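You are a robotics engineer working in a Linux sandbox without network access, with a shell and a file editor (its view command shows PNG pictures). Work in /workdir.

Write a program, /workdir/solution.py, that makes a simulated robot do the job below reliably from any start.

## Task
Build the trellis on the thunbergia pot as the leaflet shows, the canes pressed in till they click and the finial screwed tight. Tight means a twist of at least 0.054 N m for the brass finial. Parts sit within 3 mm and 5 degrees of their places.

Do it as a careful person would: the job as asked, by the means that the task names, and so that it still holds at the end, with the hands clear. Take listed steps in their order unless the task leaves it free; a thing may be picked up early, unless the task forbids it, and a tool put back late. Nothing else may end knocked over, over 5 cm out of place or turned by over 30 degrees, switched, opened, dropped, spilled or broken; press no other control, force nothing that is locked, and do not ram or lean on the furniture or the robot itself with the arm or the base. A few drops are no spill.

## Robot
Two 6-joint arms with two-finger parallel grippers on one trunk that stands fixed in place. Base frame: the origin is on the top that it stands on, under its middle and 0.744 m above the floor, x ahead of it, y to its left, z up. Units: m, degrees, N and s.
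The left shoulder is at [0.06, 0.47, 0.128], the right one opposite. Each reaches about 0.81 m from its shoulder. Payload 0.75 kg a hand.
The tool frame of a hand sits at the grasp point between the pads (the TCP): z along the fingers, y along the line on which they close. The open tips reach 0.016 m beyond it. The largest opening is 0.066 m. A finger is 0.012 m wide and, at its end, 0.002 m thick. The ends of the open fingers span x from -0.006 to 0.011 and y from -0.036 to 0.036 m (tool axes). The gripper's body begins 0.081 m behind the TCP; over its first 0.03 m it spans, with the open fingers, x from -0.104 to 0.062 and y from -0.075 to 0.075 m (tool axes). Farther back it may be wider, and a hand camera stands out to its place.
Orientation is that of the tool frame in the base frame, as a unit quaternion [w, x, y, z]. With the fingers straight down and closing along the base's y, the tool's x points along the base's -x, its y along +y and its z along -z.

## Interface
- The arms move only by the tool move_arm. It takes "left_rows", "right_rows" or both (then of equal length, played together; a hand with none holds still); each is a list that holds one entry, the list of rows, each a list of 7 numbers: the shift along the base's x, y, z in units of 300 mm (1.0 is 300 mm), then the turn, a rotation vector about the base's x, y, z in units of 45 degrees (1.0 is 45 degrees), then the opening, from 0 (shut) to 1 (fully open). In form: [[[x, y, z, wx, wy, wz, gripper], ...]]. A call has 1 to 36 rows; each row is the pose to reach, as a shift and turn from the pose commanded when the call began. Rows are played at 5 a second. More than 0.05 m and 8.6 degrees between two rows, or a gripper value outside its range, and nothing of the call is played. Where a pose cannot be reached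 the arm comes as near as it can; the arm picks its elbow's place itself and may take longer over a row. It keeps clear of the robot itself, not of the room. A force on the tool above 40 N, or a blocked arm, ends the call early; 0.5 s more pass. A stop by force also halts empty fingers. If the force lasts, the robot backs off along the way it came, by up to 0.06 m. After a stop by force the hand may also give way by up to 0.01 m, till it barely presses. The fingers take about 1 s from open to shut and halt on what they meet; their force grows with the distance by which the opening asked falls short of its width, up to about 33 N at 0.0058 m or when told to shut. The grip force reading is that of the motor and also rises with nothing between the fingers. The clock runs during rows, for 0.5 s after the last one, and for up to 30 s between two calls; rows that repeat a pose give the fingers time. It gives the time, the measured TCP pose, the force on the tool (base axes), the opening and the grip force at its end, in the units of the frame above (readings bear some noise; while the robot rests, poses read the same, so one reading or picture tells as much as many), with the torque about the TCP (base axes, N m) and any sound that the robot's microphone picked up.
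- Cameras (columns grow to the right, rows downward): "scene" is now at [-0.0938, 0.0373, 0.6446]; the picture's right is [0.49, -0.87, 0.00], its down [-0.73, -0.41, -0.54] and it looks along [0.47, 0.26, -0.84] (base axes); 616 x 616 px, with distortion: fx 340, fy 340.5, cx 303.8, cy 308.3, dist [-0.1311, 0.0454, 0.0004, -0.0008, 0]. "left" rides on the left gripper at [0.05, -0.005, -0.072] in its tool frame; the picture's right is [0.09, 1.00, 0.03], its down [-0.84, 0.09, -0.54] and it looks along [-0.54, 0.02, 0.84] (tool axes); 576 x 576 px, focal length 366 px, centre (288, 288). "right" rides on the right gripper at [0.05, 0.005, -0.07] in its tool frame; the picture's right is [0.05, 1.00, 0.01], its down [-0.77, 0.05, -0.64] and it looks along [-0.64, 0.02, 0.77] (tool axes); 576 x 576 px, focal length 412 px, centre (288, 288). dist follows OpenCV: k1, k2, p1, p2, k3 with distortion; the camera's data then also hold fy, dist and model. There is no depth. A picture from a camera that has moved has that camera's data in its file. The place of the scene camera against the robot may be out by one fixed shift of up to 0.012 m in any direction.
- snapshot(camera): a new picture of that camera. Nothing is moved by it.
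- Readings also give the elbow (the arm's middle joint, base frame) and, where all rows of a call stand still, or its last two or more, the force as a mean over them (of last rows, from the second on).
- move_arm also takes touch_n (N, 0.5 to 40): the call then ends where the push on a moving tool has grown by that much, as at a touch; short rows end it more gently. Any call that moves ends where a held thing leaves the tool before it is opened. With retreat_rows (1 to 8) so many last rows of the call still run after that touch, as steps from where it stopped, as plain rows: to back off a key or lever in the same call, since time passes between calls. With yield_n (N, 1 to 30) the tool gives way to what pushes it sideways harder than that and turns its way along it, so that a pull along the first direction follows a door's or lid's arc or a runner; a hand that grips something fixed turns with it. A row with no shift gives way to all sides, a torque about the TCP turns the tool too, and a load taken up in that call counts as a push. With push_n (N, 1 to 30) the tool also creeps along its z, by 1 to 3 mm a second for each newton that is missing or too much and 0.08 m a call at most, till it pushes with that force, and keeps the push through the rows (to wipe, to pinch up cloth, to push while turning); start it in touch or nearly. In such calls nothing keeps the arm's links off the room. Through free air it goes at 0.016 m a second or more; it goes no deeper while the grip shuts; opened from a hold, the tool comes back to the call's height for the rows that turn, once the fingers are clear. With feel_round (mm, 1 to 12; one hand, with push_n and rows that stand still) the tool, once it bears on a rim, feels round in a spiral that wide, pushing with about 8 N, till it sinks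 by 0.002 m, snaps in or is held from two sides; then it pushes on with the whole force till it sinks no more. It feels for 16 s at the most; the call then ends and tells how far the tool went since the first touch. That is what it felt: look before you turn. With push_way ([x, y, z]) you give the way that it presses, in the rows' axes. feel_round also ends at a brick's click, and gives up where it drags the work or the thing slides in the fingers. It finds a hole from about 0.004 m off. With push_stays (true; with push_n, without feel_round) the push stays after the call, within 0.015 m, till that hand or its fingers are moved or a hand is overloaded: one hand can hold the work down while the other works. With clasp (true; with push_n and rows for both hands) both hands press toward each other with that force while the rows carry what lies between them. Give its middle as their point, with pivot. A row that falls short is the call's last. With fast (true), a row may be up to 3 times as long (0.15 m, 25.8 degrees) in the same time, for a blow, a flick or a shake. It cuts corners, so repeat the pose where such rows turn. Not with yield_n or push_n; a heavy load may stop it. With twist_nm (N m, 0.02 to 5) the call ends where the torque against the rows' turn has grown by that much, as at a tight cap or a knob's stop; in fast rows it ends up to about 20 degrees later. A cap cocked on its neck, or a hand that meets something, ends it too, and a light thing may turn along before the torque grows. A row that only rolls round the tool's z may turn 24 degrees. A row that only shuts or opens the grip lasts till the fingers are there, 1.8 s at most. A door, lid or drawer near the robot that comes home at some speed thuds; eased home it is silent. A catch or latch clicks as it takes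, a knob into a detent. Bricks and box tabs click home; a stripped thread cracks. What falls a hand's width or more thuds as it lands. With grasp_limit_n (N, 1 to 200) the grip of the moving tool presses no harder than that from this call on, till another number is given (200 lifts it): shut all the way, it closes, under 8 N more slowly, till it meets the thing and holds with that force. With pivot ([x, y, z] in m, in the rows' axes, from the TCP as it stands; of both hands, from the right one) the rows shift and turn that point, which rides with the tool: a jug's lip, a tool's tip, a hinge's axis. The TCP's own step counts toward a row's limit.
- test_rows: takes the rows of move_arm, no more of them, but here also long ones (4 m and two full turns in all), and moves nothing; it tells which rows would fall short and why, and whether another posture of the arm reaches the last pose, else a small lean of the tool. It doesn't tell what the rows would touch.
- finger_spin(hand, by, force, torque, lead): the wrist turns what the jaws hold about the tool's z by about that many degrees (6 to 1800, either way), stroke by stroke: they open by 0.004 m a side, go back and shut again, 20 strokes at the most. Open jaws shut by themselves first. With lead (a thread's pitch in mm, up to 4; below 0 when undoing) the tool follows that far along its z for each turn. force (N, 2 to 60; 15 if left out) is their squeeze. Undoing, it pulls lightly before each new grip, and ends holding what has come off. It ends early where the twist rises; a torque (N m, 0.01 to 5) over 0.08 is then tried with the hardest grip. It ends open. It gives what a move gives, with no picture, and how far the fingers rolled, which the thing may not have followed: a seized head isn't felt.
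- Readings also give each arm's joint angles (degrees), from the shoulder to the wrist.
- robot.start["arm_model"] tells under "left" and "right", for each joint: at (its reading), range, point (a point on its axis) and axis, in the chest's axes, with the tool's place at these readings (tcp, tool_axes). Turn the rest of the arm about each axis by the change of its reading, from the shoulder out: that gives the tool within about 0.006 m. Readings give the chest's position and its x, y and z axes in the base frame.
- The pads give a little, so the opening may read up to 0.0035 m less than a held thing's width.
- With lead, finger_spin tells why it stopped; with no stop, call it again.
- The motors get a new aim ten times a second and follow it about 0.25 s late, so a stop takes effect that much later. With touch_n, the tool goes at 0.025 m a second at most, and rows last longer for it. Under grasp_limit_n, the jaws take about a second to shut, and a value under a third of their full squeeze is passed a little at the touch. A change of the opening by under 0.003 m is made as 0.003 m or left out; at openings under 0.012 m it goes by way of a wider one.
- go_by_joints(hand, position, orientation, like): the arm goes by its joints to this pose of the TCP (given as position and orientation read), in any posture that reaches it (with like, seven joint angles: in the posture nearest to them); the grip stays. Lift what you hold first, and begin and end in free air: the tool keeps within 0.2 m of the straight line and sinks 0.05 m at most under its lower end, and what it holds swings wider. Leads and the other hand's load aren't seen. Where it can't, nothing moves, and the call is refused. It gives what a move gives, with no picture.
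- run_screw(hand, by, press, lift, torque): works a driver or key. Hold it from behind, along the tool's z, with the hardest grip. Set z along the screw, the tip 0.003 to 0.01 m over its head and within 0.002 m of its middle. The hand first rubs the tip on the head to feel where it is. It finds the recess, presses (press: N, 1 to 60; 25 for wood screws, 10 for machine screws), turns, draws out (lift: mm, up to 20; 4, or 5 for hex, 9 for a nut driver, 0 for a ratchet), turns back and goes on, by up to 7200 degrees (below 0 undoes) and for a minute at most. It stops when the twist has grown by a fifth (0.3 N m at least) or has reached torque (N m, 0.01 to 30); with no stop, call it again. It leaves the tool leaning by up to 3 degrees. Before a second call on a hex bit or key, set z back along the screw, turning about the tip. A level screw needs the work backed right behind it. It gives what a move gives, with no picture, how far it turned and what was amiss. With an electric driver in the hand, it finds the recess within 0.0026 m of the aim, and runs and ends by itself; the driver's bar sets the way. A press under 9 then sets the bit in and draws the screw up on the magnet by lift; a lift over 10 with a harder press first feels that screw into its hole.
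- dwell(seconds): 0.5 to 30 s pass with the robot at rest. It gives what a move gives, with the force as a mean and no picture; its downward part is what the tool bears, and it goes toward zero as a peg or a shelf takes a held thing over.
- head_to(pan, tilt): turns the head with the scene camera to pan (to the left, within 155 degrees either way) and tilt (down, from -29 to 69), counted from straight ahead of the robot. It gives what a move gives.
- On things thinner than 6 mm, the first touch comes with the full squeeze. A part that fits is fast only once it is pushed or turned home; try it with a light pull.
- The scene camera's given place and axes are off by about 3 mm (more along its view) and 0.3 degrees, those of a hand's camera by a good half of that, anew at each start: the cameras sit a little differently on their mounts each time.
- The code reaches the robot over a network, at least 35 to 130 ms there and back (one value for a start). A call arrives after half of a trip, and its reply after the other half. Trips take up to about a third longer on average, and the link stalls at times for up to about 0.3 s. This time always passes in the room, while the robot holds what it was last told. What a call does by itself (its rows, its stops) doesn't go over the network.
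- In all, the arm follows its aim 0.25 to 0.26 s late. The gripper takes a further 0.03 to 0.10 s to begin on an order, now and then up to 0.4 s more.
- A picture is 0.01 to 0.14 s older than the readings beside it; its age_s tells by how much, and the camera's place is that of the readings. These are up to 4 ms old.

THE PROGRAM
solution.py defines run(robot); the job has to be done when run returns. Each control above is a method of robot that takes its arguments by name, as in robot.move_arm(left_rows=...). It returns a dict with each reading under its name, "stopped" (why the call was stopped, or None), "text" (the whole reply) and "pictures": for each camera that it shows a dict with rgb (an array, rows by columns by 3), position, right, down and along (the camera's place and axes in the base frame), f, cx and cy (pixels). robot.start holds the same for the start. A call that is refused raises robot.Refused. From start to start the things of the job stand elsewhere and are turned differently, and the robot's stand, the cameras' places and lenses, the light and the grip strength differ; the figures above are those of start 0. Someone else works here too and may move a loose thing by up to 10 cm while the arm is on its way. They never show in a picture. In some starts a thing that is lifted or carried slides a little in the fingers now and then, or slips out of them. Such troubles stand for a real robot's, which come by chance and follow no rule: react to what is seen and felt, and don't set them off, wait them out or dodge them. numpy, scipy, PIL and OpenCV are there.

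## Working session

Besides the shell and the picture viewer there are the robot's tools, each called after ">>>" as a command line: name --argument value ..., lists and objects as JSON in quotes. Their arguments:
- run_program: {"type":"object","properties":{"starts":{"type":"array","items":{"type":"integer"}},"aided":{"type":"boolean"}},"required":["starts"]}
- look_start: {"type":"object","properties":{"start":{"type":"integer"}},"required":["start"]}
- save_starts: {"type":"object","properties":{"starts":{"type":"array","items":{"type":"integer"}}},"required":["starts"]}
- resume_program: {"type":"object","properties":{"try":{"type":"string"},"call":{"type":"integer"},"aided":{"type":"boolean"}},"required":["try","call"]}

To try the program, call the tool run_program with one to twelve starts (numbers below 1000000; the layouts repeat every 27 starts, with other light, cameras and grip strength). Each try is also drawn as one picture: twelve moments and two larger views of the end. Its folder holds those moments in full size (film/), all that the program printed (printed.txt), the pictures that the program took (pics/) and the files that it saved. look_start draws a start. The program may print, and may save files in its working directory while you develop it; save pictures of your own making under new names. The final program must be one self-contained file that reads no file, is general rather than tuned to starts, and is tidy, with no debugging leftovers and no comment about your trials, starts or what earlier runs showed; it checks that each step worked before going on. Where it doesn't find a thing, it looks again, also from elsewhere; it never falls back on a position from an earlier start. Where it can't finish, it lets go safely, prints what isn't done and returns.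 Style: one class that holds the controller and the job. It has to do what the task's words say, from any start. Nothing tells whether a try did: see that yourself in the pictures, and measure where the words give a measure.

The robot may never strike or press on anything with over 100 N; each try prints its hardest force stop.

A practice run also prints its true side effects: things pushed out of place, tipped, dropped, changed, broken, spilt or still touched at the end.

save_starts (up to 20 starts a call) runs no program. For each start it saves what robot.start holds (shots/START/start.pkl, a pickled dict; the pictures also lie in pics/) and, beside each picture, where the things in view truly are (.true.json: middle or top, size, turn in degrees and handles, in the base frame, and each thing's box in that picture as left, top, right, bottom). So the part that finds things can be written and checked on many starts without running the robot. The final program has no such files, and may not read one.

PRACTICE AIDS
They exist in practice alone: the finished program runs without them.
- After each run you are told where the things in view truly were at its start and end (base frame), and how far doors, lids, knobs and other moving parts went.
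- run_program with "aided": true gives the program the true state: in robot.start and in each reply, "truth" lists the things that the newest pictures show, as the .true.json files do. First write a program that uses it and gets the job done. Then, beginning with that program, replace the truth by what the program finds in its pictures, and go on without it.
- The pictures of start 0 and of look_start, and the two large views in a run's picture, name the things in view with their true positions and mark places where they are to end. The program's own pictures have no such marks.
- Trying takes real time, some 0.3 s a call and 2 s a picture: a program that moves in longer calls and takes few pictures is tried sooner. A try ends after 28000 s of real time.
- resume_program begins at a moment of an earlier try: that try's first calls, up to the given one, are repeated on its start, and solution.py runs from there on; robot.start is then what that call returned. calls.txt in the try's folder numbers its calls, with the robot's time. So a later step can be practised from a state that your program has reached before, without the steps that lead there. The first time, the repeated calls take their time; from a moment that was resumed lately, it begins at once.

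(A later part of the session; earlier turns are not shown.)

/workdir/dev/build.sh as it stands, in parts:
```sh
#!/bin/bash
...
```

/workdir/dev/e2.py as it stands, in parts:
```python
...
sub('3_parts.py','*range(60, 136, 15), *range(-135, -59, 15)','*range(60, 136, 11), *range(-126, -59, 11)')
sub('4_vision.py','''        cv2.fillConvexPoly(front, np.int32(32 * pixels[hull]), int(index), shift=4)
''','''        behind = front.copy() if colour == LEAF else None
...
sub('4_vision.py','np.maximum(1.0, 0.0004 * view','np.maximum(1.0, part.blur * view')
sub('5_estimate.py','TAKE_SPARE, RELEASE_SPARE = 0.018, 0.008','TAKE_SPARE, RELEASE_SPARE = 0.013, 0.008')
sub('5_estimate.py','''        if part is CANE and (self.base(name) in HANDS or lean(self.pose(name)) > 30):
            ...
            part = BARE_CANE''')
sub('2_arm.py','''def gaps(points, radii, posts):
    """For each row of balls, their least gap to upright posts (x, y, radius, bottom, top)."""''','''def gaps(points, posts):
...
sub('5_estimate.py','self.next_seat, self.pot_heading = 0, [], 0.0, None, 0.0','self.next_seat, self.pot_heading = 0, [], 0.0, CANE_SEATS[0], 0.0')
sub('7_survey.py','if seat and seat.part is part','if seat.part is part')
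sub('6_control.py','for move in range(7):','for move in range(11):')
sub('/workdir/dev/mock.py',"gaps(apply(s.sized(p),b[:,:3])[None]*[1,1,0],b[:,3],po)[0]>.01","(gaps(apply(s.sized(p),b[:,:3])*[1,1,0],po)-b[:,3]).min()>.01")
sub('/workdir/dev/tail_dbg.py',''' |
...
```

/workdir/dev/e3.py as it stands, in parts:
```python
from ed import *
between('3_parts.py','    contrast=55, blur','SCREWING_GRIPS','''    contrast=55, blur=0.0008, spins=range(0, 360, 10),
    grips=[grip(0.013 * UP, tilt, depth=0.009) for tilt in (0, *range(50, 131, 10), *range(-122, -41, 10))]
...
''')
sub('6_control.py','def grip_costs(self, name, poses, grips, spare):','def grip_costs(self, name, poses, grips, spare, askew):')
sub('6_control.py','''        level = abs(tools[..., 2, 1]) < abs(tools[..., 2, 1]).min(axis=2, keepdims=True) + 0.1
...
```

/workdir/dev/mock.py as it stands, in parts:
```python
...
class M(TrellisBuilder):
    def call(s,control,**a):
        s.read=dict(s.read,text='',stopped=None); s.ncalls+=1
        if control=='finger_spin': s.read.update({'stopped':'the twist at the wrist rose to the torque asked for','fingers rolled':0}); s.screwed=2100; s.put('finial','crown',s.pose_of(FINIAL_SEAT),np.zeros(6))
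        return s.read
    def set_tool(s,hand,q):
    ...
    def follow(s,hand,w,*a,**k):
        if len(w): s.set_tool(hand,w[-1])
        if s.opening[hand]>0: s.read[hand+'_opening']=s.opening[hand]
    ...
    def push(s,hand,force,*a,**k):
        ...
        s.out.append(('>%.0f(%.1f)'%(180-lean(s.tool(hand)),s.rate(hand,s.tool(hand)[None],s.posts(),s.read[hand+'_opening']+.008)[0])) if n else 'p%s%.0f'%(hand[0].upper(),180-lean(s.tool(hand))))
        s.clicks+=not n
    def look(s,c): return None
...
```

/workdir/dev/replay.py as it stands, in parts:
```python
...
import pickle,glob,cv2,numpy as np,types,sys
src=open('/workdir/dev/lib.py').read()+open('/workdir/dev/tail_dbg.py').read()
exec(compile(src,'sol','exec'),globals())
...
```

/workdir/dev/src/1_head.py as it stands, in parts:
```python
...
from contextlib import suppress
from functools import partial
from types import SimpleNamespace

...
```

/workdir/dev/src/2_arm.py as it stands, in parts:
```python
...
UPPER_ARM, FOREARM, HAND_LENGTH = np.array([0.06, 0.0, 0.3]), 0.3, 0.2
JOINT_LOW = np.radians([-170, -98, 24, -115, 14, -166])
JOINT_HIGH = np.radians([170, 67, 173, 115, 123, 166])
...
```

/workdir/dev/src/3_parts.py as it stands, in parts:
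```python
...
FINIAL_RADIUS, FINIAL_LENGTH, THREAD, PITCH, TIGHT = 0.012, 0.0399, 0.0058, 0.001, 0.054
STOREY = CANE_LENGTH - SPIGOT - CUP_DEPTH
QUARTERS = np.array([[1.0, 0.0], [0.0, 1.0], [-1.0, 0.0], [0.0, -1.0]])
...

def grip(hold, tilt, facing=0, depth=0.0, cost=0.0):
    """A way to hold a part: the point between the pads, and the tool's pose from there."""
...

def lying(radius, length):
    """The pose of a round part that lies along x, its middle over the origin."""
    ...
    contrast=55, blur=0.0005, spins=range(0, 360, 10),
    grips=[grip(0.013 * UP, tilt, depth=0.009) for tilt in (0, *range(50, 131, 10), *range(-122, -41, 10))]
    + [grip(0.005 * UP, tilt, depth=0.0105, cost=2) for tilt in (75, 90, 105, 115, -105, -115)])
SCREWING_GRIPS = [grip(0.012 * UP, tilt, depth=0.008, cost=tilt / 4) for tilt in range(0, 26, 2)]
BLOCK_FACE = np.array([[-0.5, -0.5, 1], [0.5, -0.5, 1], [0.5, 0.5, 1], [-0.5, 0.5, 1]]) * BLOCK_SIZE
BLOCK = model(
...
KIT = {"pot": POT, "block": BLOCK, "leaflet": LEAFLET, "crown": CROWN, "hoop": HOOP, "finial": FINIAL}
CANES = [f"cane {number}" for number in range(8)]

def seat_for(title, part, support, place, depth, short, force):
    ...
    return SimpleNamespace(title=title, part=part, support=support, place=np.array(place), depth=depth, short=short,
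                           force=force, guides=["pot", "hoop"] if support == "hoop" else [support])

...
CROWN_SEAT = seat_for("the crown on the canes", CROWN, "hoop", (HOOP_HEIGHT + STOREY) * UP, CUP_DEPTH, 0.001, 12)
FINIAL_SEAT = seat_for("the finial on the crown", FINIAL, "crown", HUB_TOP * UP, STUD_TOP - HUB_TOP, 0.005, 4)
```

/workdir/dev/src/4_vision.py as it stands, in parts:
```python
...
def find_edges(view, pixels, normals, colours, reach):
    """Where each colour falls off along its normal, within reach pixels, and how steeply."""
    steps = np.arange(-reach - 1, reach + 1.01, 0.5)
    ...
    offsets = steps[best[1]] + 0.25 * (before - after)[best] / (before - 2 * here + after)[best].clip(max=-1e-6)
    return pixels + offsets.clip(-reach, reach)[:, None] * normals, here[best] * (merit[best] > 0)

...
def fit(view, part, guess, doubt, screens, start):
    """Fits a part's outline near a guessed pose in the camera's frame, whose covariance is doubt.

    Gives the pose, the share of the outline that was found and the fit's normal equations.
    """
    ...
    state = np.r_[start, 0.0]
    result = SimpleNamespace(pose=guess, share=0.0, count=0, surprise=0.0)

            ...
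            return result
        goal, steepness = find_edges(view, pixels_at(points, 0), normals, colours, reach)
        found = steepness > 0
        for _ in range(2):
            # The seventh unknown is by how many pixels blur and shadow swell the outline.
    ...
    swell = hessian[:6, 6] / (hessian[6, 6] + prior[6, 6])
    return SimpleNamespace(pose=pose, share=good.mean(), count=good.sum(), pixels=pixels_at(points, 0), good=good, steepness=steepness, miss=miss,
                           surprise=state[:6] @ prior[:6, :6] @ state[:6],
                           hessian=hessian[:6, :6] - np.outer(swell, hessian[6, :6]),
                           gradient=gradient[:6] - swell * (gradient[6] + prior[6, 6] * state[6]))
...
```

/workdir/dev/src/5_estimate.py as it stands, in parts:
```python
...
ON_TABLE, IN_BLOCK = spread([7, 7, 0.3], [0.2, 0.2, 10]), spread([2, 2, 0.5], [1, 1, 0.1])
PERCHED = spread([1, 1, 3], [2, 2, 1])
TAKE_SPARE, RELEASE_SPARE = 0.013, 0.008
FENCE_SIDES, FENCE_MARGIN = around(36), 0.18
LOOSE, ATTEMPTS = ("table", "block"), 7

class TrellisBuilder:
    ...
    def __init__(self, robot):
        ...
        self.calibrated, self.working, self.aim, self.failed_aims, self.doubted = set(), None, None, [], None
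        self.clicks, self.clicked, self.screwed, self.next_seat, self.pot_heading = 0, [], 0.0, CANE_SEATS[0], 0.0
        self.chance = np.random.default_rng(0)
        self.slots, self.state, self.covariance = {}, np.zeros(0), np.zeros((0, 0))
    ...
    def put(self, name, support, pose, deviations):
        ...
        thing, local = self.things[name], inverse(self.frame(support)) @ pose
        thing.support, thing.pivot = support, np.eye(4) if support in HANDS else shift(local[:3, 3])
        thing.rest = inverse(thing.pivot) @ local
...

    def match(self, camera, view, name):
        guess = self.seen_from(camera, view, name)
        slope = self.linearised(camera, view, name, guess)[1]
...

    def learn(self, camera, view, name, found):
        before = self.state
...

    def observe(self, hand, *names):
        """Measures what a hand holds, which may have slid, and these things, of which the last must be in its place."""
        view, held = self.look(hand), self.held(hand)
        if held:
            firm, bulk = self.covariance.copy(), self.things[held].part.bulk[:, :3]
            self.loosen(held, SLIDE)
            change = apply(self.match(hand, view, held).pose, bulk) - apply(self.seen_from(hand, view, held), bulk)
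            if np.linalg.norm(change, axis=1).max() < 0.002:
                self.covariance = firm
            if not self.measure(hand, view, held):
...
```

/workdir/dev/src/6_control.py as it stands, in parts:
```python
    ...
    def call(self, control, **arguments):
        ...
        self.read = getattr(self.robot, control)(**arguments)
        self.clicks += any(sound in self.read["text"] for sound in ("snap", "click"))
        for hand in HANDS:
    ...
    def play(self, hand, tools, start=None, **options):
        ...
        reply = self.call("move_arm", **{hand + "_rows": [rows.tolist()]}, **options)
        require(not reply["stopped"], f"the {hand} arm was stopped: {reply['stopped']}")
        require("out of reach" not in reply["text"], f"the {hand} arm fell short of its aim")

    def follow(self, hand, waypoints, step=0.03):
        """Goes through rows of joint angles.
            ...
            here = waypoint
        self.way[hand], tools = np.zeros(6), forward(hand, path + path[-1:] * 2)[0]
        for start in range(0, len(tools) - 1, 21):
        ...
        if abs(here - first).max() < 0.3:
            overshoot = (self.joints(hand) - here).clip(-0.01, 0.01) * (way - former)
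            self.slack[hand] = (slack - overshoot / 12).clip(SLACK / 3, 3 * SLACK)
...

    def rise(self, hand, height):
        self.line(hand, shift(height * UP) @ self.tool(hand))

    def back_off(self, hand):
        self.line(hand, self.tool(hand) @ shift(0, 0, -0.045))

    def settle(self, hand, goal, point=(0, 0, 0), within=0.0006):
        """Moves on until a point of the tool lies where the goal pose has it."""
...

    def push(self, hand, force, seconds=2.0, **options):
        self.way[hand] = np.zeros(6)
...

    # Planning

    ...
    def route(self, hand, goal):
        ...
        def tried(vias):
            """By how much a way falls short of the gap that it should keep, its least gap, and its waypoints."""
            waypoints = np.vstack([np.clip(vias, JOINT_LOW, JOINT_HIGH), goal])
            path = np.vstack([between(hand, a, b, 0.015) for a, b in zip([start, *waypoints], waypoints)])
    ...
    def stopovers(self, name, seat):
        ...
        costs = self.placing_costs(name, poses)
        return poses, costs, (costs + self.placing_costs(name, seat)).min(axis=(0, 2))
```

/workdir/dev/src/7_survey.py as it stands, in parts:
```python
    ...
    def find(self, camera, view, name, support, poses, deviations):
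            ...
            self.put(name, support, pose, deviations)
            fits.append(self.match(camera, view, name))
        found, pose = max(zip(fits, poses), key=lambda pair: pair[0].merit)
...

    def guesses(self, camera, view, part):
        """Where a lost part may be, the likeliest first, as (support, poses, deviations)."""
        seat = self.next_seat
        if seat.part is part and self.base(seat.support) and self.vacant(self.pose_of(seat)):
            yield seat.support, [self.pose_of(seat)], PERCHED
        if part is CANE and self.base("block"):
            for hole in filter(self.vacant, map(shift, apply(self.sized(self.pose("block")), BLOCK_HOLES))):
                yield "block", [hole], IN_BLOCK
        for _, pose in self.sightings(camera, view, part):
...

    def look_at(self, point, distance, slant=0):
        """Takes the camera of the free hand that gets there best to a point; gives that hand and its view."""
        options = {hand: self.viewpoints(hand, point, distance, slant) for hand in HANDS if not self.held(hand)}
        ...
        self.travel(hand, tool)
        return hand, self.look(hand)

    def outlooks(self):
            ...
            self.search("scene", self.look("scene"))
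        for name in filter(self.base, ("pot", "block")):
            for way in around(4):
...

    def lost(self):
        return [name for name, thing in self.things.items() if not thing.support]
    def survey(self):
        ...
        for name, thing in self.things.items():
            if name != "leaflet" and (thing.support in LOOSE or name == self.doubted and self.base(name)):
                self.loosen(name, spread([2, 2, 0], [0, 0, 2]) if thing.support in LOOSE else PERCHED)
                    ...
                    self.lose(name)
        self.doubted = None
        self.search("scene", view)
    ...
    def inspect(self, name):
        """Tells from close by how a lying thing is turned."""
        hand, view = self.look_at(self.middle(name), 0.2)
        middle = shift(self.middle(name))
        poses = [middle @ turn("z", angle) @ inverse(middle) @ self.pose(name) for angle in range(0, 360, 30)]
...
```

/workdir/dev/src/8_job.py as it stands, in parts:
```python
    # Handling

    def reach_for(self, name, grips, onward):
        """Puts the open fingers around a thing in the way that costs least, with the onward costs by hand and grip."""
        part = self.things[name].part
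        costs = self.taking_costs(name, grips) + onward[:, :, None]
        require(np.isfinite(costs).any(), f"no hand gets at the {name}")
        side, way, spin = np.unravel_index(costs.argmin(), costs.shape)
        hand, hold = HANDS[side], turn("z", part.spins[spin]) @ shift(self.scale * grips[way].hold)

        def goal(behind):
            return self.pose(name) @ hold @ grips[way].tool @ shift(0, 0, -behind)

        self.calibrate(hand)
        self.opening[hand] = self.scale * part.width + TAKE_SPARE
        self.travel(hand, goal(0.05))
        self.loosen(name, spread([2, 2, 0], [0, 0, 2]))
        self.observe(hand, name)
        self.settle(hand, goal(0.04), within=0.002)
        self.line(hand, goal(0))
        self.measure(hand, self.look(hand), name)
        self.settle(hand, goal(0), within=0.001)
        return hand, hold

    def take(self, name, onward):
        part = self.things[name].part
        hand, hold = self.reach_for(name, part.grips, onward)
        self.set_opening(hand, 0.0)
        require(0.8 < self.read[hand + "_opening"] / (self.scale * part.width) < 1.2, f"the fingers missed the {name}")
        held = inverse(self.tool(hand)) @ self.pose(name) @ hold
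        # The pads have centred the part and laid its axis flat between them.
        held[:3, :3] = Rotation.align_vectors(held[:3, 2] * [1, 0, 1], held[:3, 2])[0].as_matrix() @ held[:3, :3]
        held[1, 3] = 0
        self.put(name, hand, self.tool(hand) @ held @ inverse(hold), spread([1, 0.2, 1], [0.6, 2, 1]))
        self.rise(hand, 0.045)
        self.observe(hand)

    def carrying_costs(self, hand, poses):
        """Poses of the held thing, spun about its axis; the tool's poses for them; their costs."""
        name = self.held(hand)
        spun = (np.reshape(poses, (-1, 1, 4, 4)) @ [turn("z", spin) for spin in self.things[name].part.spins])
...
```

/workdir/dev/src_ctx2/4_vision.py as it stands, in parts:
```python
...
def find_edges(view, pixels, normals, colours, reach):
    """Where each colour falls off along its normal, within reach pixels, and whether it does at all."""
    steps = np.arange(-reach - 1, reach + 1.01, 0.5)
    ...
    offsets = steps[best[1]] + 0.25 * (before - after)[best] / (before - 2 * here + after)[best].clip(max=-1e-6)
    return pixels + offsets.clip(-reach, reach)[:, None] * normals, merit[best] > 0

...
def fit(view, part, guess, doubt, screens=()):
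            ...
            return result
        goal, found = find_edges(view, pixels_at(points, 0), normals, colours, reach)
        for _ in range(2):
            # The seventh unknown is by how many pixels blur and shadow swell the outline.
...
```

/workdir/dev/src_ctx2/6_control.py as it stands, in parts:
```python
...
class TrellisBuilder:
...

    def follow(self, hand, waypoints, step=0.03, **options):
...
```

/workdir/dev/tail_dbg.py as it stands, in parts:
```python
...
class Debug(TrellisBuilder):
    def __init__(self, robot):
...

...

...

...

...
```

View /workdir/dev/m0.png

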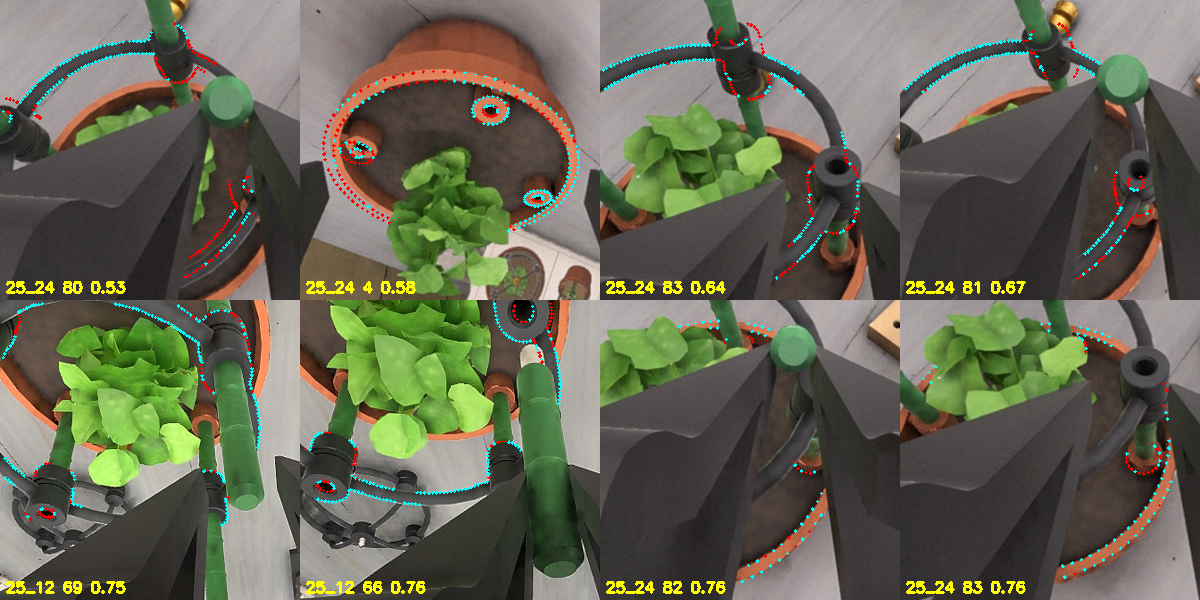

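```bash
cd /workdir/dev && cp -r src src_ctx5 && python3 - <<'E'
from ed import *
# vision: back to a plain found flag
sub('4_vision.py','[:, None] * normals, here[best] * (merit[best] > 0)','[:, None] * normals, merit[best] > 0')
sub('4_vision.py','within reach pixels, and how steeply.','within reach pixels, and whether it does at all.')
sub('4_vision.py','''        goal, steepness = find_edges(view, pixels_at(points, 0), normals, colours, reach)
        found = steepness > 0
''','''        goal, found = find_edges(view, pixels_at(points, 0), normals, colours, reach)
''')
sub('4_vision.py','good=good, steepness=steepness, miss=miss,','good=good,')
sub('4_vision.py','''whose covariance is doubt.

    Gives the pose,''','''whose covariance is doubt.

    It begins off the guess by start. Gives the pose,''')
sub('2_arm.py','[-170, -98, 24,','[-170, -98, 33,')
# parts
between('3_parts.py','def grip(','def lying','''def grip(hold, tilt, facing=0, depth=0.0, cost=0.0, aside=PAD_MIDDLE):
    """A way to hold a part: the point between the pads, and the tool's pose from there."""
    return SimpleNamespace(hold=np.array(hold), cost=cost + abs(tilt) / 20,
                           tool=turn("z", facing) @ from_above(tilt) @ shift(-aside, 0, -depth))


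''')
between('3_parts.py','    grips=[grip(0.013 * UP, tilt, depth=0.009)','BLOCK_FACE =','''    # Near a tilt of 30 degrees the camera sees the held finial end-on, which tells little.
    grips=[grip(0.012 * UP, tilt, depth=0.009, cost=6 * np.exp(-((tilt - 30) / 30)**2))
           for tilt in (0, *range(50, 131, 10), *range(-122, -41, 10))]
    + [grip(0.006 * UP, tilt, depth=0.0105, cost=2) for tilt in (75, 90, 105, 115, -105, -115)])
SCREWING_GRIPS = [grip(0.014 * UP, tilt, depth=0.008, cost=tilt / 12, aside=0) for tilt in range(0, 61, 5)]
''')
sub('3_parts.py','''STUD_TOP - HUB_TOP, 0.005, 4)
''','''STUD_TOP - HUB_TOP, 0.005, 4)
SEATS = [*CANE_SEATS[:4], HOOP_SEAT, *CANE_SEATS[4:], CROWN_SEAT, FINIAL_SEAT]
''')
# estimate
sub('5_estimate.py','PERCHED = spread([1, 1, 3], [2, 2, 1])','NUDGE, PERCHED, ASKEW = spread([2, 2, 0], [0, 0, 2]), spread([1, 1, 3], [2, 2, 1]), spread(6, 5)\nSTIFFNESS = 1200')
sub('5_estimate.py','LOOSE, ATTEMPTS = ("table", "block"), 7','LOOSE, ATTEMPTS = ("table", "block"), 10')
sub('5_estimate.py','''        self.clicks, self.clicked, self.screwed, self.next_seat, self.pot_heading = 0, [], 0.0, CANE_SEATS[0], 0.0
''','''        self.done, self.clicked, self.pot_heading = {}, False, 0.0
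''')
sub('5_estimate.py','thing.support, thing.pivot = support, np.eye(4) if support in HANDS else shift(local[:3, 3])','thing.support, thing.pivot = support, shift((PAD_MIDDLE, 0, 0.007) if support in HANDS else local[:3, 3])')
between('5_estimate.py','    def match(','    def learn(','''    def match(self, camera, view, name, tries=1):
        """The best of some fits of a thing's outline, which begin at its estimate and at random poses near it."""
        guess = self.seen_from(camera, view, name)
        slope = self.linearised(camera, view, name, guess)[1]
        doubt = slope @ self.covariance @ slope.T + np.diag(spread(0.3, 0.2)**2)
        part, screens, fits = self.things[name].part, self.screens(camera, view, name), []
        if part is CANE and self.things[name].support != "block" and not self.sits(name, self.next_seat, 0.008, 0.008):
            part = BARE_CANE
        for start in [np.zeros(6), *self.chance.multivariate_normal(np.zeros(6), doubt, tries - 1)]:
            fits.append(fit(view, part, guess, doubt, screens, start))
            if fits[-1].merit > 0.9:
                break
        return max(fits, key=lambda found: found.merit)

    def measure(self, camera, view, name):
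        """Looks for a thing where it should be, with more and more leeway; if it is there, all estimates learn."""
        support, firm, options = self.things[name].support, self.covariance, []
        leeways = {name: SLIDE if support in HANDS else NUDGE if support in LOOSE else PERCHED / 2}
        if camera not in (support, "scene"):
            leeways[camera + " wander"] = FLEX
        for level, tries, enough in ((0, 1, 0.88), (1, 4, 0.78), (2, 16, 0.0)):
            self.covariance = firm.copy()
            for slot, leeway in leeways.items():
                self.loosen(slot, leeway * np.repeat([level, level**2], 3))
            found = self.match(camera, view, name, tries)
            options.append((found.merit - 0.04 * level, found, self.covariance))
            if found.merit > enough:
                break
        merit, found, covariance = max(options, key=lambda option: option[0])
        self.covariance = covariance if merit > 0.6 else firm
        if merit > 0.6:
            self.learn(camera, view, name, found)
        return merit > 0.6

''')
between('5_estimate.py','    def observe(',None,'''    def observe(self, hand, *names):
        """Measures what a hand holds and these things, of which the last must be in its place."""
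        view, held = self.look(hand), self.held(hand)
        require(not held or self.measure(hand, view, held), f"the {held} doesn't show in the {hand} hand")
        if not [self.measure(hand, view, name) for name in names][-1]:
            self.doubted = names[-1]
            raise RuntimeError(f"the {names[-1]} doesn't show where it was")

''')
sub('4_vision.py','result = SimpleNamespace(pose=guess, share=0.0, count=0, surprise=0.0)','result = SimpleNamespace(pose=guess, share=0.0, count=0, surprise=0.0, merit=0.0)')
sub('4_vision.py','''    return SimpleNamespace(pose=pose, share=good.mean(), count=good.sum(), pixels=pixels_at(points, 0), good=good,
                           surprise=state[:6] @ prior[:6, :6] @ state[:6],
''','''    surprise = state[:6] @ prior[:6, :6] @ state[:6]
    return SimpleNamespace(pose=pose, share=good.mean(), count=good.sum(), pixels=pixels_at(points, 0), good=good,
                           surprise=surprise, merit=good.sum() / (len(good) + 3) - (surprise / 60)**2,
''')
# control
sub('6_control.py','self.clicks += any(sound in self.read["text"] for sound in ("snap", "click"))','self.clicked |= any(sound in self.read["text"] for sound in ("snap", "click"))')
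sub('6_control.py','''        require(not reply["stopped"], f"the {hand} arm was stopped: {reply['stopped']}")
''','''        require(not reply["stopped"] or "twist_nm" in options, f"the {hand} arm was stopped: {reply['stopped']}")
''')
sub('6_control.py','def follow(self, hand, waypoints, step=0.03):','def follow(self, hand, waypoints, step=0.03, **options):')
between('6_control.py','        self.way[hand], tools = np.zeros(6)','            overshoot =','''        near = abs(here - first).max() < 0.3
        self.way[hand], tools = np.zeros(6), forward(hand, path + path[-1:] * (2 if near else 4))[0]
        for start in range(0, len(tools) - 1, 21):
            self.play(hand, tools[start + 1:start + 22], tools[start], **options)
            if self.read["stopped"]:
                return
        if near:
''')
between('6_control.py','    def rise(','    def settle(','''    def rise(self, hand, height):
        self.settle(hand, shift(height * UP) @ self.tool(hand), within=0.004)

    def back_off(self, hand):
        self.settle(hand, self.tool(hand) @ shift(0, 0, -0.045), within=0.005)

''')
between('6_control.py','    def push(','    # Planning','''    def push(self, hand, force, seconds=2.0):
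        """Pushes down, and eases off again by as much as the soft arm has given."""
        self.way[hand] = np.zeros(6)
        self.play(hand, [self.read_tool(hand)] * int(5 * seconds), push_n=force, push_way=[0, 0, -1])
        self.play(hand, [shift(force / STIFFNESS * UP) @ self.read_tool(hand)] * 2)

''')
sub('6_control.py','np.clip(vias, JOINT_LOW, JOINT_HIGH)','np.clip(vias, JOINT_LOW + 0.14, JOINT_HIGH - 0.14)')
sub('6_control.py','''        return poses, costs, (costs + self.placing_costs(name, seat)).min(axis=(0, 2))''','''        onward = self.placing_costs(name, self.pose_of(seat)) if self.base(seat.support) else 0
        return poses, costs, (costs + onward).min(axis=(0, 2))''')
# survey
between('7_survey.py','    def guesses(','        if part is CANE and self.base("block")','''    def guesses(self, camera, view, part):
        """Where a lost part may be, the likeliest first, as (support, poses, deviations)."""
        for seat in SEATS:
            # From afar, leaves can pass for a cane in its seat.
            due = seat is self.next_seat and camera in HANDS or part is not CANE
            if due and seat.part is part and self.base(seat.support):
                yield seat.support, [self.pose_of(seat)], ASKEW
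''')
sub('7_survey.py','fits.append(self.match(camera, view, name))','fits.append(self.match(camera, view, name, 1 if support in LOOSE else 8))')
between('7_survey.py','        for name in filter(self.base, ("pot", "block")):','    def lost(','''        points = [self.pose_of(self.next_seat)[:3, 3]] if self.base(self.next_seat.support) else []
        points += [self.pose(name)[:3, 3] + 0.15 * way for name in filter(self.base, ("pot", "block")) for way in around(4)]
        for point in points:
            if self.lost():
                with suppress(RuntimeError):
                    self.search(*self.look_at(point, 0.27))

''')
between('7_survey.py','            if name != "leaflet" and (thing.support in LOOSE','        self.doubted = None','''            if self.base(name) == "table" and name != "leaflet" and not (name in CANES and name in self.done.values()):
                self.loosen(name, NUDGE * (thing.support in LOOSE))
                if name == self.doubted and name in CANES or not self.measure("scene", view, name):
                    self.lose(name)
''')
open('src/8_job.py','w').write('''    # Handling

    def cheapest(self, name, costs):
        """The hand and the further indices of the least of these costs of getting at a thing."""
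        require(np.isfinite(costs).any(), f"no hand gets at the {name}")
        side, *indices = np.unravel_index(costs.argmin(), costs.shape)
        return HANDS[side], *indices

    def reach_for(self, hand, name, tool):
        """Puts the open fingers around a thing, at this pose in the thing's frame."""
        def goal(behind):
            return self.pose(name) @ tool @ shift(0, 0, -behind)

        self.calibrate(hand)
        self.opening[hand] = self.scale * self.things[name].part.width + TAKE_SPARE
        self.travel(hand, goal(0.05))
        self.loosen(name, NUDGE)
        self.observe(hand, name)
        self.settle(hand, goal(0.04), within=0.002)
        self.line(hand, goal(0))
        self.measure(hand, self.look(hand), name)
        self.settle(hand, goal(0), within=0.001)

    def shut_on(self, hand, name):
        self.set_opening(hand, 0.0)
        width = self.scale * self.things[name].part.width
        require(0.8 < self.read[hand + "_opening"] / width < 1.2, f"the fingers missed the {name}")

    def take(self, name, onward):
        """Picks a thing up in the way that costs least, with the onward costs by hand and grip."""
        part = self.things[name].part
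        hand, way, spin = self.cheapest(name, self.taking_costs(name, part.grips) + onward[:, :, None])
        hold = turn("z", part.spins[spin]) @ shift(self.scale * part.grips[way].hold)
        self.reach_for(hand, name, hold @ part.grips[way].tool)
        self.shut_on(hand, name)
        held = inverse(self.tool(hand)) @ self.pose(name) @ hold
        # The pads have centred the part and laid its axis flat between them.
        held[:3, :3] = Rotation.align_vectors(held[:3, 2] * [1, 0, 1], held[:3, 2])[0].as_matrix() @ held[:3, :3]
        held[1, 3] = 0
        self.put(name, hand, self.tool(hand) @ held @ inverse(hold), spread([1, 0.2, 1], [0.6, 2, 1]))
        self.rise(hand, 0.045)

    def carrying_costs(self, hand, poses):
        """Poses of the held thing, spun about its axis; the tool's poses for them; their costs."""
        name = self.held(hand)
        spun = (np.reshape(poses, (-1, 1, 4, 4)) @ [turn("z", spin) for spin in self.things[name].part.spins])
        tools = spun @ inverse(self.pose(name)) @ self.tool(hand)
        level, costs = abs(tools[..., 2, 1]) < 0.15, np.full(spun.shape[:2], np.inf)
        costs[level] = self.rate(hand, tools[level], self.posts(), self.read[hand + "_opening"] + RELEASE_SPARE)
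        return spun, tools, costs

    def fetch(self, name, seat):
        """Gets a thing into a hand that can bring it to its seat, if need be by way of a free place on the table."""
        for _ in range(3):
            if self.base(name) == "table":
                if lean(self.pose(name)) > 30:
                    self.inspect(name)
                onward = self.placing_costs(name, self.pose_of(seat))[:, 0]
                if np.isinf(self.taking_costs(name, self.things[name].part.grips).min(axis=2) + onward).all():
                    _, costs, later = self.stopovers(name, seat)
                    onward = (costs + later[:, None]).min(axis=1)
                self.take(name, onward)
            hand = self.base(name)
            require(hand, f"the {name} isn't found")
            if (self.measure(hand, self.look(hand), name)
                    and np.isfinite(self.carrying_costs(hand, self.pose_of(seat))[2]).any()):
                return hand
            self.lay_down(hand)
        raise RuntimeError(f"no hand gets the {name} to its seat")

    def lay_down(self, hand):
        """Puts the held thing on the table, where it can best be taken to the next seat from."""
        name = self.held(hand)
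        poses, _, later = self.stopovers(name, self.next_seat)
        spun, tools, costs = self.carrying_costs(hand, poses)
        costs += later.clip(max=30)[:, None]
        pose = spun.reshape(-1, 4, 4)[self.best(hand, tools.reshape(-1, 4, 4), costs.ravel())]
        self.travel(hand, self.holding(hand, pose, 0.04))
        self.line(hand, self.holding(hand, pose, 0.012))
        self.push(hand, 4, 3.0)
        self.release(hand, "table", pose, ON_TABLE)

    def holding(self, hand, pose, height):
        """The tool's pose that has the held thing at a height over a pose."""
        return shift(height * UP) @ pose @ inverse(self.pose(self.held(hand))) @ self.tool(hand)

    def release(self, hand, support, pose, deviations):
        name = self.held(hand)
        self.put(name, support, pose, deviations)
        self.set_opening(hand, self.scale * self.things[name].part.width + RELEASE_SPARE)
        self.back_off(hand)
        self.renew(hand + " wander", WANDER)

    def pose_of(self, seat):
        return self.pose(seat.support) @ shift(self.scale * seat.place)

    def offset(self, name, seat):
        """How far a thing is beside and above its seat, and by how much it leans."""
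        local = inverse(self.pose_of(seat)) @ self.pose(name)
        return np.hypot(*local[:2, 3]), local[2, 3], lean(local)

    def sits(self, name, seat, above, beside=0.003):
        return (self.base(name) and self.base(seat.support)
                and all(np.abs(self.offset(name, seat)) < (beside, above, 1500 * beside)))

    def place(self, name, seat):
        """Lowers a thing into or onto its seat, and lets go of it once it has gone far enough."""
        hand = self.fetch(name, seat)
        _, tools, costs = self.carrying_costs(hand, self.pose_of(seat))
        choice = self.best(hand, tools[0], costs[0])
        spin, clear = turn("z", seat.part.spins[choice]), self.scale * seat.depth + 0.0035

        def goal(height):
            return self.holding(hand, self.pose_of(seat) @ spin, height)

        self.travel(hand, goal(clear + 0.025))
        self.loosen("pot", NUDGE / 3)
        for height, within in ((clear + 0.012, 0.0015), (clear, 0.0006)):
            self.observe(hand, *seat.guides)
            require(lean(inverse(tools[0, choice]) @ goal(0)) < 12, f"the {name} has turned in the fingers")
            self.settle(hand, goal(height), (inverse(self.tool(hand)) @ self.pose(name))[:3, 3], within)
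        self.line(hand, goal(seat.short), step=0.004)
        self.push(hand, seat.force)
        require(self.clicked or self.gone_in(hand, seat), f"the {name} didn't go in")
        above = np.clip(self.offset(name, seat)[1], 0, seat.short)
        self.release(hand, seat.support, shift(above * UP) @ self.pose_of(seat), PERCHED)
        if not self.clicked:
            self.observe(hand, *seat.guides, name)

    def gone_in(self, hand, seat):
        """Whether the held thing has sunk into its seat; in doubt, whether that comes along with a light pull."""
        name, view = self.held(hand), self.look(hand)
        self.loosen(hand + " wander", FLEX / 2)
        for other in (*seat.guides, name):
            self.measure(hand, view, other)
        beside, above, _ = self.offset(name, seat)
        if beside < 0.007 and above < (seat.short + seat.depth) / 2 + 0.001:
            return True
        if seat is not FINIAL_SEAT:
            return False
        self.settle(hand, shift(0.007 * UP) @ self.tool(hand), within=0.001)
        self.loosen("crown", 2 * PERCHED)
        self.observe(hand, "hoop", "crown")
        lifted = self.offset("crown", CROWN_SEAT)[1] > 0.003
        if lifted:
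            self.push(hand, 8)
            self.put("crown", "hoop", self.pose_of(CROWN_SEAT), PERCHED)
        return lifted

    def press(self, name, force):
        """Presses on the top of a cane with the shut fingertips."""
        tilts = np.repeat([0, 10, 20, 30, 40], 24)
        tips = np.array([turn("z", 15 * index) @ from_above(tilt)
                         @ shift(-PAD_MIDDLE - 0.0035 * (tilt > 0), 0, -FINGER_REACH) for index, tilt in enumerate(tilts)])

        def over(height):
            return shift(apply(self.pose(name), self.scale * CANE_LENGTH * UP) + height * UP)

        costs = {hand: self.rate(hand, over(0.006) @ tips, self.posts(), 0.0, 0.025) + tilts / 15 for hand in HANDS}
        hand = min(HANDS, key=lambda hand: costs[hand].min() + 5 * self.switch_cost(hand))
        tip = tips[self.best(hand, over(0.006) @ tips, costs[hand] / 2)]
        self.calibrate(hand)
        self.opening[hand] = 0.03
        self.travel(hand, over(0.02) @ tip)
        self.observe(hand, name)
        self.set_opening(hand, 0.0)
        self.settle(hand, over(0.003) @ tip)
        self.line(hand, over(-0.002) @ tip)
        self.push(hand, force, 3.0)
        self.settle(hand, over(0.025) @ tip, within=0.004)

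    # The job

    @property
    def next_seat(self):
        return next((seat for seat in SEATS if seat.title not in self.done), FINIAL_SEAT)

    def next_cane(self):
        """The cane for the next seat, chosen so that the later seats can be served too."""
        loose = [name for name in filter(self.base, CANES) if name not in self.done.values()]
        require(loose, "no loose cane is found")
        begun = [name for name in loose if self.things[name].support not in LOOSE]
        if begun:
            return begun[0]
        seats = [self.pose("pot") @ shift(self.scale * (seat.place + (seat.support == "hoop") * HOOP_SEAT.place))
                 for seat in CANE_SEATS if seat.title not in self.done]
        placing = self.placing_costs(loose[0], seats[:len(loose)])
        costs = np.transpose([(self.taking_costs(name, CANE.grips).min(axis=2)[:, None] + placing).min(axis=(0, 2))
                              for name in loose]).clip(max=20)
        # A cane that is hemmed in now may be free later, so the next seat's cost counts most.
        costs[0] *= 2
        return loose[linear_sum_assignment(costs)[1][0]]

    def set_cane(self, seat):
        name = self.next_cane()
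        if self.base(name) in HANDS or not self.sits(name, seat, 0.008):
            self.clicked = False
            self.place(name, seat)
        for force in (28, 30):
            if not self.clicked:
                self.press(name, force)
        require(self.clicked, f"the {name} didn't click")
        self.put(name, seat.support, self.pose_of(seat), np.zeros(6))
        return name

    def set_ring(self, seat):
        name, self.clicked = "hoop" if seat is HOOP_SEAT else "crown", False
        if self.things[name].support == seat.support:
            self.examine(name, seat)
        if self.base(name) in HANDS or not self.sits(name, seat, 0.003):
            self.place(name, seat)
        require(self.sits(name, seat, 0.003), f"the {name} doesn't sit right")
        return name

    def set_finial(self, seat):
        if self.base("finial") in HANDS or not self.sits("finial", seat, seat.depth + 0.003, 0.006):
            self.clicked = False
            self.place("finial", seat)
        self.screw(seat)
        self.examine("finial", seat)
        require(self.sits("crown", CROWN_SEAT, 0.003), "the crown has come off its seat")
        require(self.sits("finial", seat, 0.0015), "the finial isn't down on the crown")
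        return "finial"

    def examine(self, name, seat):
        """Measures from the side how a thing sits."""
        hand = self.face(self.middle(name), 0.18, 60)
        self.loosen(name, PERCHED)
        self.observe(hand, *filter(self.base, seat.guides), name)

    def screw(self, seat):
        """Turns the finial about its own axis, stroke by stroke, till the twist stops two strokes at their start."""
        costs = self.taking_costs("finial", SCREWING_GRIPS) + np.c_[[way.cost for way in SCREWING_GRIPS]]
        worst = np.maximum.accumulate(np.stack([np.roll(costs, step, axis=2) for step in range(25)], axis=3), axis=3)
        hand, way, spin, steps = self.cheapest("finial", worst + 40 / (np.arange(25) + 0.1))
        tool = shift(self.scale * SCREWING_GRIPS[way].hold) @ SCREWING_GRIPS[way].tool
        stroke = np.array([turn("z", FINIAL.spins[spin - step]) @ tool for step in range(steps + 1)])
        self.reach_for(hand, "finial", stroke[0])
        screwed, stops = 0.0, 0
        while stops < 2:
            require(screwed < THREAD + 2 * PITCH, "the finial doesn't get tight")
            axis = self.pose_of(seat) @ shift(max(0, THREAD - screwed) / 2 * UP)
            self.settle(hand, axis @ stroke[0], within=0.001)
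            self.shut_on(hand, "finial")
            self.follow(hand, self.joints_for(hand, axis @ stroke[1:]), twist_nm=TWIST)
            turned = abs(axis @ stroke - self.tool(hand)).sum(axis=(1, 2)).argmin()
            stops = stops + 1 if self.read["stopped"] and turned < 3 else 0
            screwed += max(turned, 3) * PITCH / len(FINIAL.spins)
            self.set_opening(hand, self.scale * FINIAL.width + TAKE_SPARE)
            self.follow(hand, self.joints_for(hand, axis @ stroke[turned::-1]))
            self.loosen("pot", NUDGE / 3)
            self.loosen("finial", PERCHED / 3)
            self.observe(hand, "finial", "crown")
        self.back_off(hand)

    def recover(self):
        """Frees the working hand, surveys the table, and takes up again what has come undone."""
        hand = self.working
        if hand:
            self.failed_aims.append(self.aim)
            if self.held(hand) and self.clicked:
                self.release(hand, self.next_seat.support, self.pose_of(self.next_seat), PERCHED)
            with suppress(RuntimeError):
                if self.held(hand):
                    self.rise(hand, 0.03)
                else:
                    wider = min(FULL_OPENING, self.read[hand + "_opening"] + RELEASE_SPARE)
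                    self.set_opening(hand, max(self.opening[hand], wider))
                    self.back_off(hand)
            self.renew(hand + " wander", WANDER)
        self.survey()
        for name, seat in (("hoop", HOOP_SEAT), ("crown", CROWN_SEAT)):
            if not self.sits(name, seat, 0.003):
                self.done.pop(seat.title, None)

    def fill(self, seat):
        require(self.base(seat.support), f"the {seat.support} isn't found")
        step = self.set_cane if seat.part is CANE else self.set_finial if seat.part is FINIAL else self.set_ring
        self.done[seat.title], self.clicked = step(seat), False

    def build(self):
        self.search("scene", make_view(self.robot.start["pictures"]["scene"]))
        setbacks, sure = [], False
        while len(self.done) < len(SEATS) and setbacks.count(self.next_seat.title) < ATTEMPTS:
            try:
                if not sure:
                    self.recover()
                self.fill(self.next_seat)
                sure = True
            except (RuntimeError, self.robot.Refused) as setback:
                print(f"Setback with {self.next_seat.title}: {setback}")
                setbacks.append(self.next_seat.title)
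                sure = False
        for hand in 3 * HANDS:
            with suppress(RuntimeError, self.robot.Refused):
                if self.held(hand):
                    self.lay_down(hand)
                self.park(hand)
        undone = [seat.title for seat in SEATS if seat.title not in self.done]
        print("Not done: " + "; ".join(undone) if undone else "The trellis is built.")


def run(robot):
    TrellisBuilder(robot).build()
''')
sub('1_head.py','from functools import partial\n','')
sub('3_parts.py','STOREY = ','TWIST = 1.4 * TIGHT\nSTOREY = ')
sub('7_survey.py','''    def look_at(self, point, distance, slant=0):
        """Takes the camera of the free hand that gets there best to a point; gives that hand and its view."""''','''    def face(self, point, distance, slant=0):
        """Turns the camera of the free hand that gets there best on a point; gives that hand."""''')
sub('7_survey.py','        return hand, self.look(hand)\n','        return hand\n')
sub('7_survey.py','                    self.search(*self.look_at(point, 0.27))','                    hand = self.face(point, 0.27)\n                    self.search(hand, self.look(hand))')
sub('7_survey.py','''        hand, view = self.look_at(self.middle(name), 0.2)
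        middle = shift(self.middle(name))''','''        hand = self.face(self.middle(name), 0.2)
        view, middle = self.look(hand), shift(self.middle(name))''')
sub('3_parts.py','guides=["pot", "hoop"] if support == "hoop" else [support])','guides=STACK[:STACK.index(support) + 1][-2:])')
sub('3_parts.py','CANES = [f"cane','STACK, CANES = ["pot", "hoop", "crown"], [f"cane')
# debug tail
T='/workdir/dev/tail_dbg.py'
sub(T,'self.calls, self.moves, self.next_seat = 0, [], None','self.calls, self.moves = 0, []')
between(T,'        self.next_seat = ([x for x','        self.__dict__.update(d)','''        if "done" not in d:
            d["done"] = {x.title: "" for x in SEATS[:([x.title for x in SEATS] + [None]).index(d.get("seat")) % 11]}
''')
sub(T,'''    def match(self, camera, view, name):
        self.last = super().match(camera, view, name)''','''    def match(self, camera, view, name, tries=1):
        self.last = super().match(camera, view, name, tries)''')
between(T,'        ok = super().measure(','        self.draw(view, f)','''        self.tried = []
        ok = super().measure(camera, view, name, *a, **k)
        fs, self.tried = self.tried, None
        f = fs[np.argmax([x.merit - 0.04 * i for i, x in enumerate(fs)])]
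        d = to_vector(inverse(before) @ self.seen_from(camera, view, name)) * MM
        self.say("  v%03d" % getattr(view, "number", 0), camera, name, "ok" if ok else "FAIL", "share %s n %d surprise %.0f" % ("/".join("%.2f" % x.merit for x in fs), f.count, f.surprise), "moved", d.round(1), self.versus(name))
''')
sub(T,'''    def attempt(self, step, seat):
        self.say("STEP", seat.title)
        return super().attempt(step, seat)''','''    def fill(self, seat):
        self.say("STEP", seat.title)
        return super().fill(seat)''')
sub(T,'if r["stopped"] or extra or opts:','if r["stopped"] or extra or opts:')
sub(T,'''"op", r[h + "_opening"])''','''*(["T", r[h + "_torque"]] if "twist_nm" in opts else []))''')
# mock
M='/workdir/dev/mock.py'
between(M,"        if control=='finger_spin'","        return s.read","")
sub(M,"        if len(w): s.set_tool(hand,w[-1])","""        s.read['stopped']=None
        if 'twist_nm' in k: s.read['stopped']='twist'; s.put('finial','crown',s.pose_of(FINIAL_SEAT),np.zeros(6)); s.out.append('arc%d'%(10*len(w))); return
        if len(w): s.set_tool(hand,w[-1])""")
between(M,"    def reach_for(","    def push(","""    def shut_on(s,h,name): s.grasp=s.scale*s.things[name].part.width; super().shut_on(h,name)
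    def reach_for(s,h,name,tool):
        super().reach_for(h,name,tool); a=inverse(tool)[:3,2]
        s.out.append('%s%s:%s%.0f(%.1f)'%(name[:2],'%.0f'%np.degrees(np.arctan2(a[0],-a[2])) if name=='finial' else '',h[0].upper(),180-lean(s.tool(h)),s.rate(h,s.tool(h)[None],s.posts(name),s.opening[h])[0]))
""")
sub(M,"s.clicks+=not n","s.clicked|=not n")
sub(M,"import re; print(k,re.sub(r'ca:(.)(\\d)\\d?\\(0\\..\\)>\\d+\\(0\\..\\) p.\\d+ ',r'\\1'","import re; print(k,re.sub(r'(?:ca|ho|cr):(.)\\d+\\([01]\\..\\)>\\d+\\([01]\\..\\) (p.\\d+ )?',r'\\1'")
E
./build.sh tail_dbg.py; export OMP_NUM_THREADS=1; (python3 mock.py "range(0,27,2)" > m1.txt 2>&1 &) ; python3 mock.py "range(1,27,2)" > m2.txt 2>&1; sleep 20; sort -n m1.txt m2.txt
```

```text
0 LLLLLLLLLLfi92:L10(2.5)>92(0.8) fi-0:L0(0.9) arc240 arc240 19s
1 LLLLLLLLLLfi62:L28(1.2)>62(0.5) fi-0:L0(0.9) arc240 arc240 16s
2 LLLLLLLLLLfi-90:R0(1.2)>0(0.2) fi42:L48(1.0)>42(0.5) fi-0:L0(1.1) arc240 arc240 24s
3 LLLLLLLLLLfi72:R18(1.1)>72(1.6) fi-15:L15(1.1) arc130 arc130 17s
4 LLLLLLLLRLfi62:R28(1.0)>62(1.0) fi-0:L0(1.1) arc240 arc240 18s
5 RLLRLRLLRLfi52:R38(1.6)>52(0.7) fi-20:L20(1.3) arc110 arc110 22s
6 LLLLLLLLLLfi52:L38(1.6)>52(0.5) fi-0:L0(1.0) arc240 arc240 16s
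7 LLRRLLLRRLfi42:R48(1.0)>42(0.6) fi-25:L25(1.0) arc110 arc110 21s
8 LLLLLLLLLLfi82:R8(1.5)>82(1.9) fi-0:L0(0.7) arc240 arc240 17s
9 LLLRLRLLRLfi62:R28(1.5)>62(0.6) fi-30:L30(0.6) arc100 arc100 23s
10 LLLLLLLLLLfi72:L18(2.6)>72(1.6) fi-0:L0(1.0) arc240 arc240 18s
11 LLLLLLLLLLfi-80:L10(1.3)>80(0.4) fi-0:L0(0.8) arc240 arc240 20s
12 RRRRLRRRRLfi42:R48(1.2)>42(0.5) fi-30:R30(1.0) arc100 arc100 17s
13 LLLLLLLLLLfi42:L48(0.9)>42(0.5) fi-0:L0(0.8) arc240 arc240 18s
14 LLRRLLLRRLfi52:R38(1.5)>52(1.0) fi-5:L5(2.0) arc140 arc140 25s
15 LLRRLLLRRLfi42:L48(2.4)>42(0.5) fi-0:L0(1.9) arc240 arc240 21s
16 LLLRLLLLRLfi72:L18(1.7)>72(0.5) fi-0:L0(1.4) arc240 arc240 23s
17 LLLLLLLLLLfi72:R18(1.4)>72(1.8) fi-0:L0(1.0) arc240 arc240 16s
18 LLLLLLLLLLfi82:L8(1.3)>82(0.5) fi-0:L0(1.0) arc240 arc240 16s
19 LLRRLLLRRLfi72:R18(1.6)>72(0.5) fi-20:L20(0.8) arc110 arc110 24s
20 LLLLLLLLLLfi-110:L22(3.4)>20(0.1) fi42:L48(0.9)>42(0.5) fi-30:L30(1.0) arc100 arc100 23s
21 LLLLLLLLLLfi-70:L20(1.3)>70(0.4) fi-25:L25(0.8) arc100 arc100 16s
22 LLLLLLLLLLfi92:L2(1.6)>92(0.9) fi-25:L25(0.9) arc110 arc110 18s
23 LLRRLLLRRLfi52:R38(1.0)>52(0.6) fi-25:L25(1.1) arc110 arc110 21s
24 LLLLLLLLLLfi-80:R10(1.4)>80(0.6) fi-35:L35(0.7) arc100 arc100 18s
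25 LLLLLLLLLLfi62:L28(1.6)>62(0.7) fi-0:L0(0.9) arc240 arc240 18s
```

```bash
cd /workdir/dev
python3 - <<'E'
from ed import *
sub('/workdir/dev/tail_dbg.py','''% 11]}
''','''% 11]}
            d["done"].update({x.title: n for x, n in zip(CANE_SEATS, d["clicked"])}); d["clicked"] = False
''')
E
./build.sh tail_dbg.py
```

```text
(no output)
```

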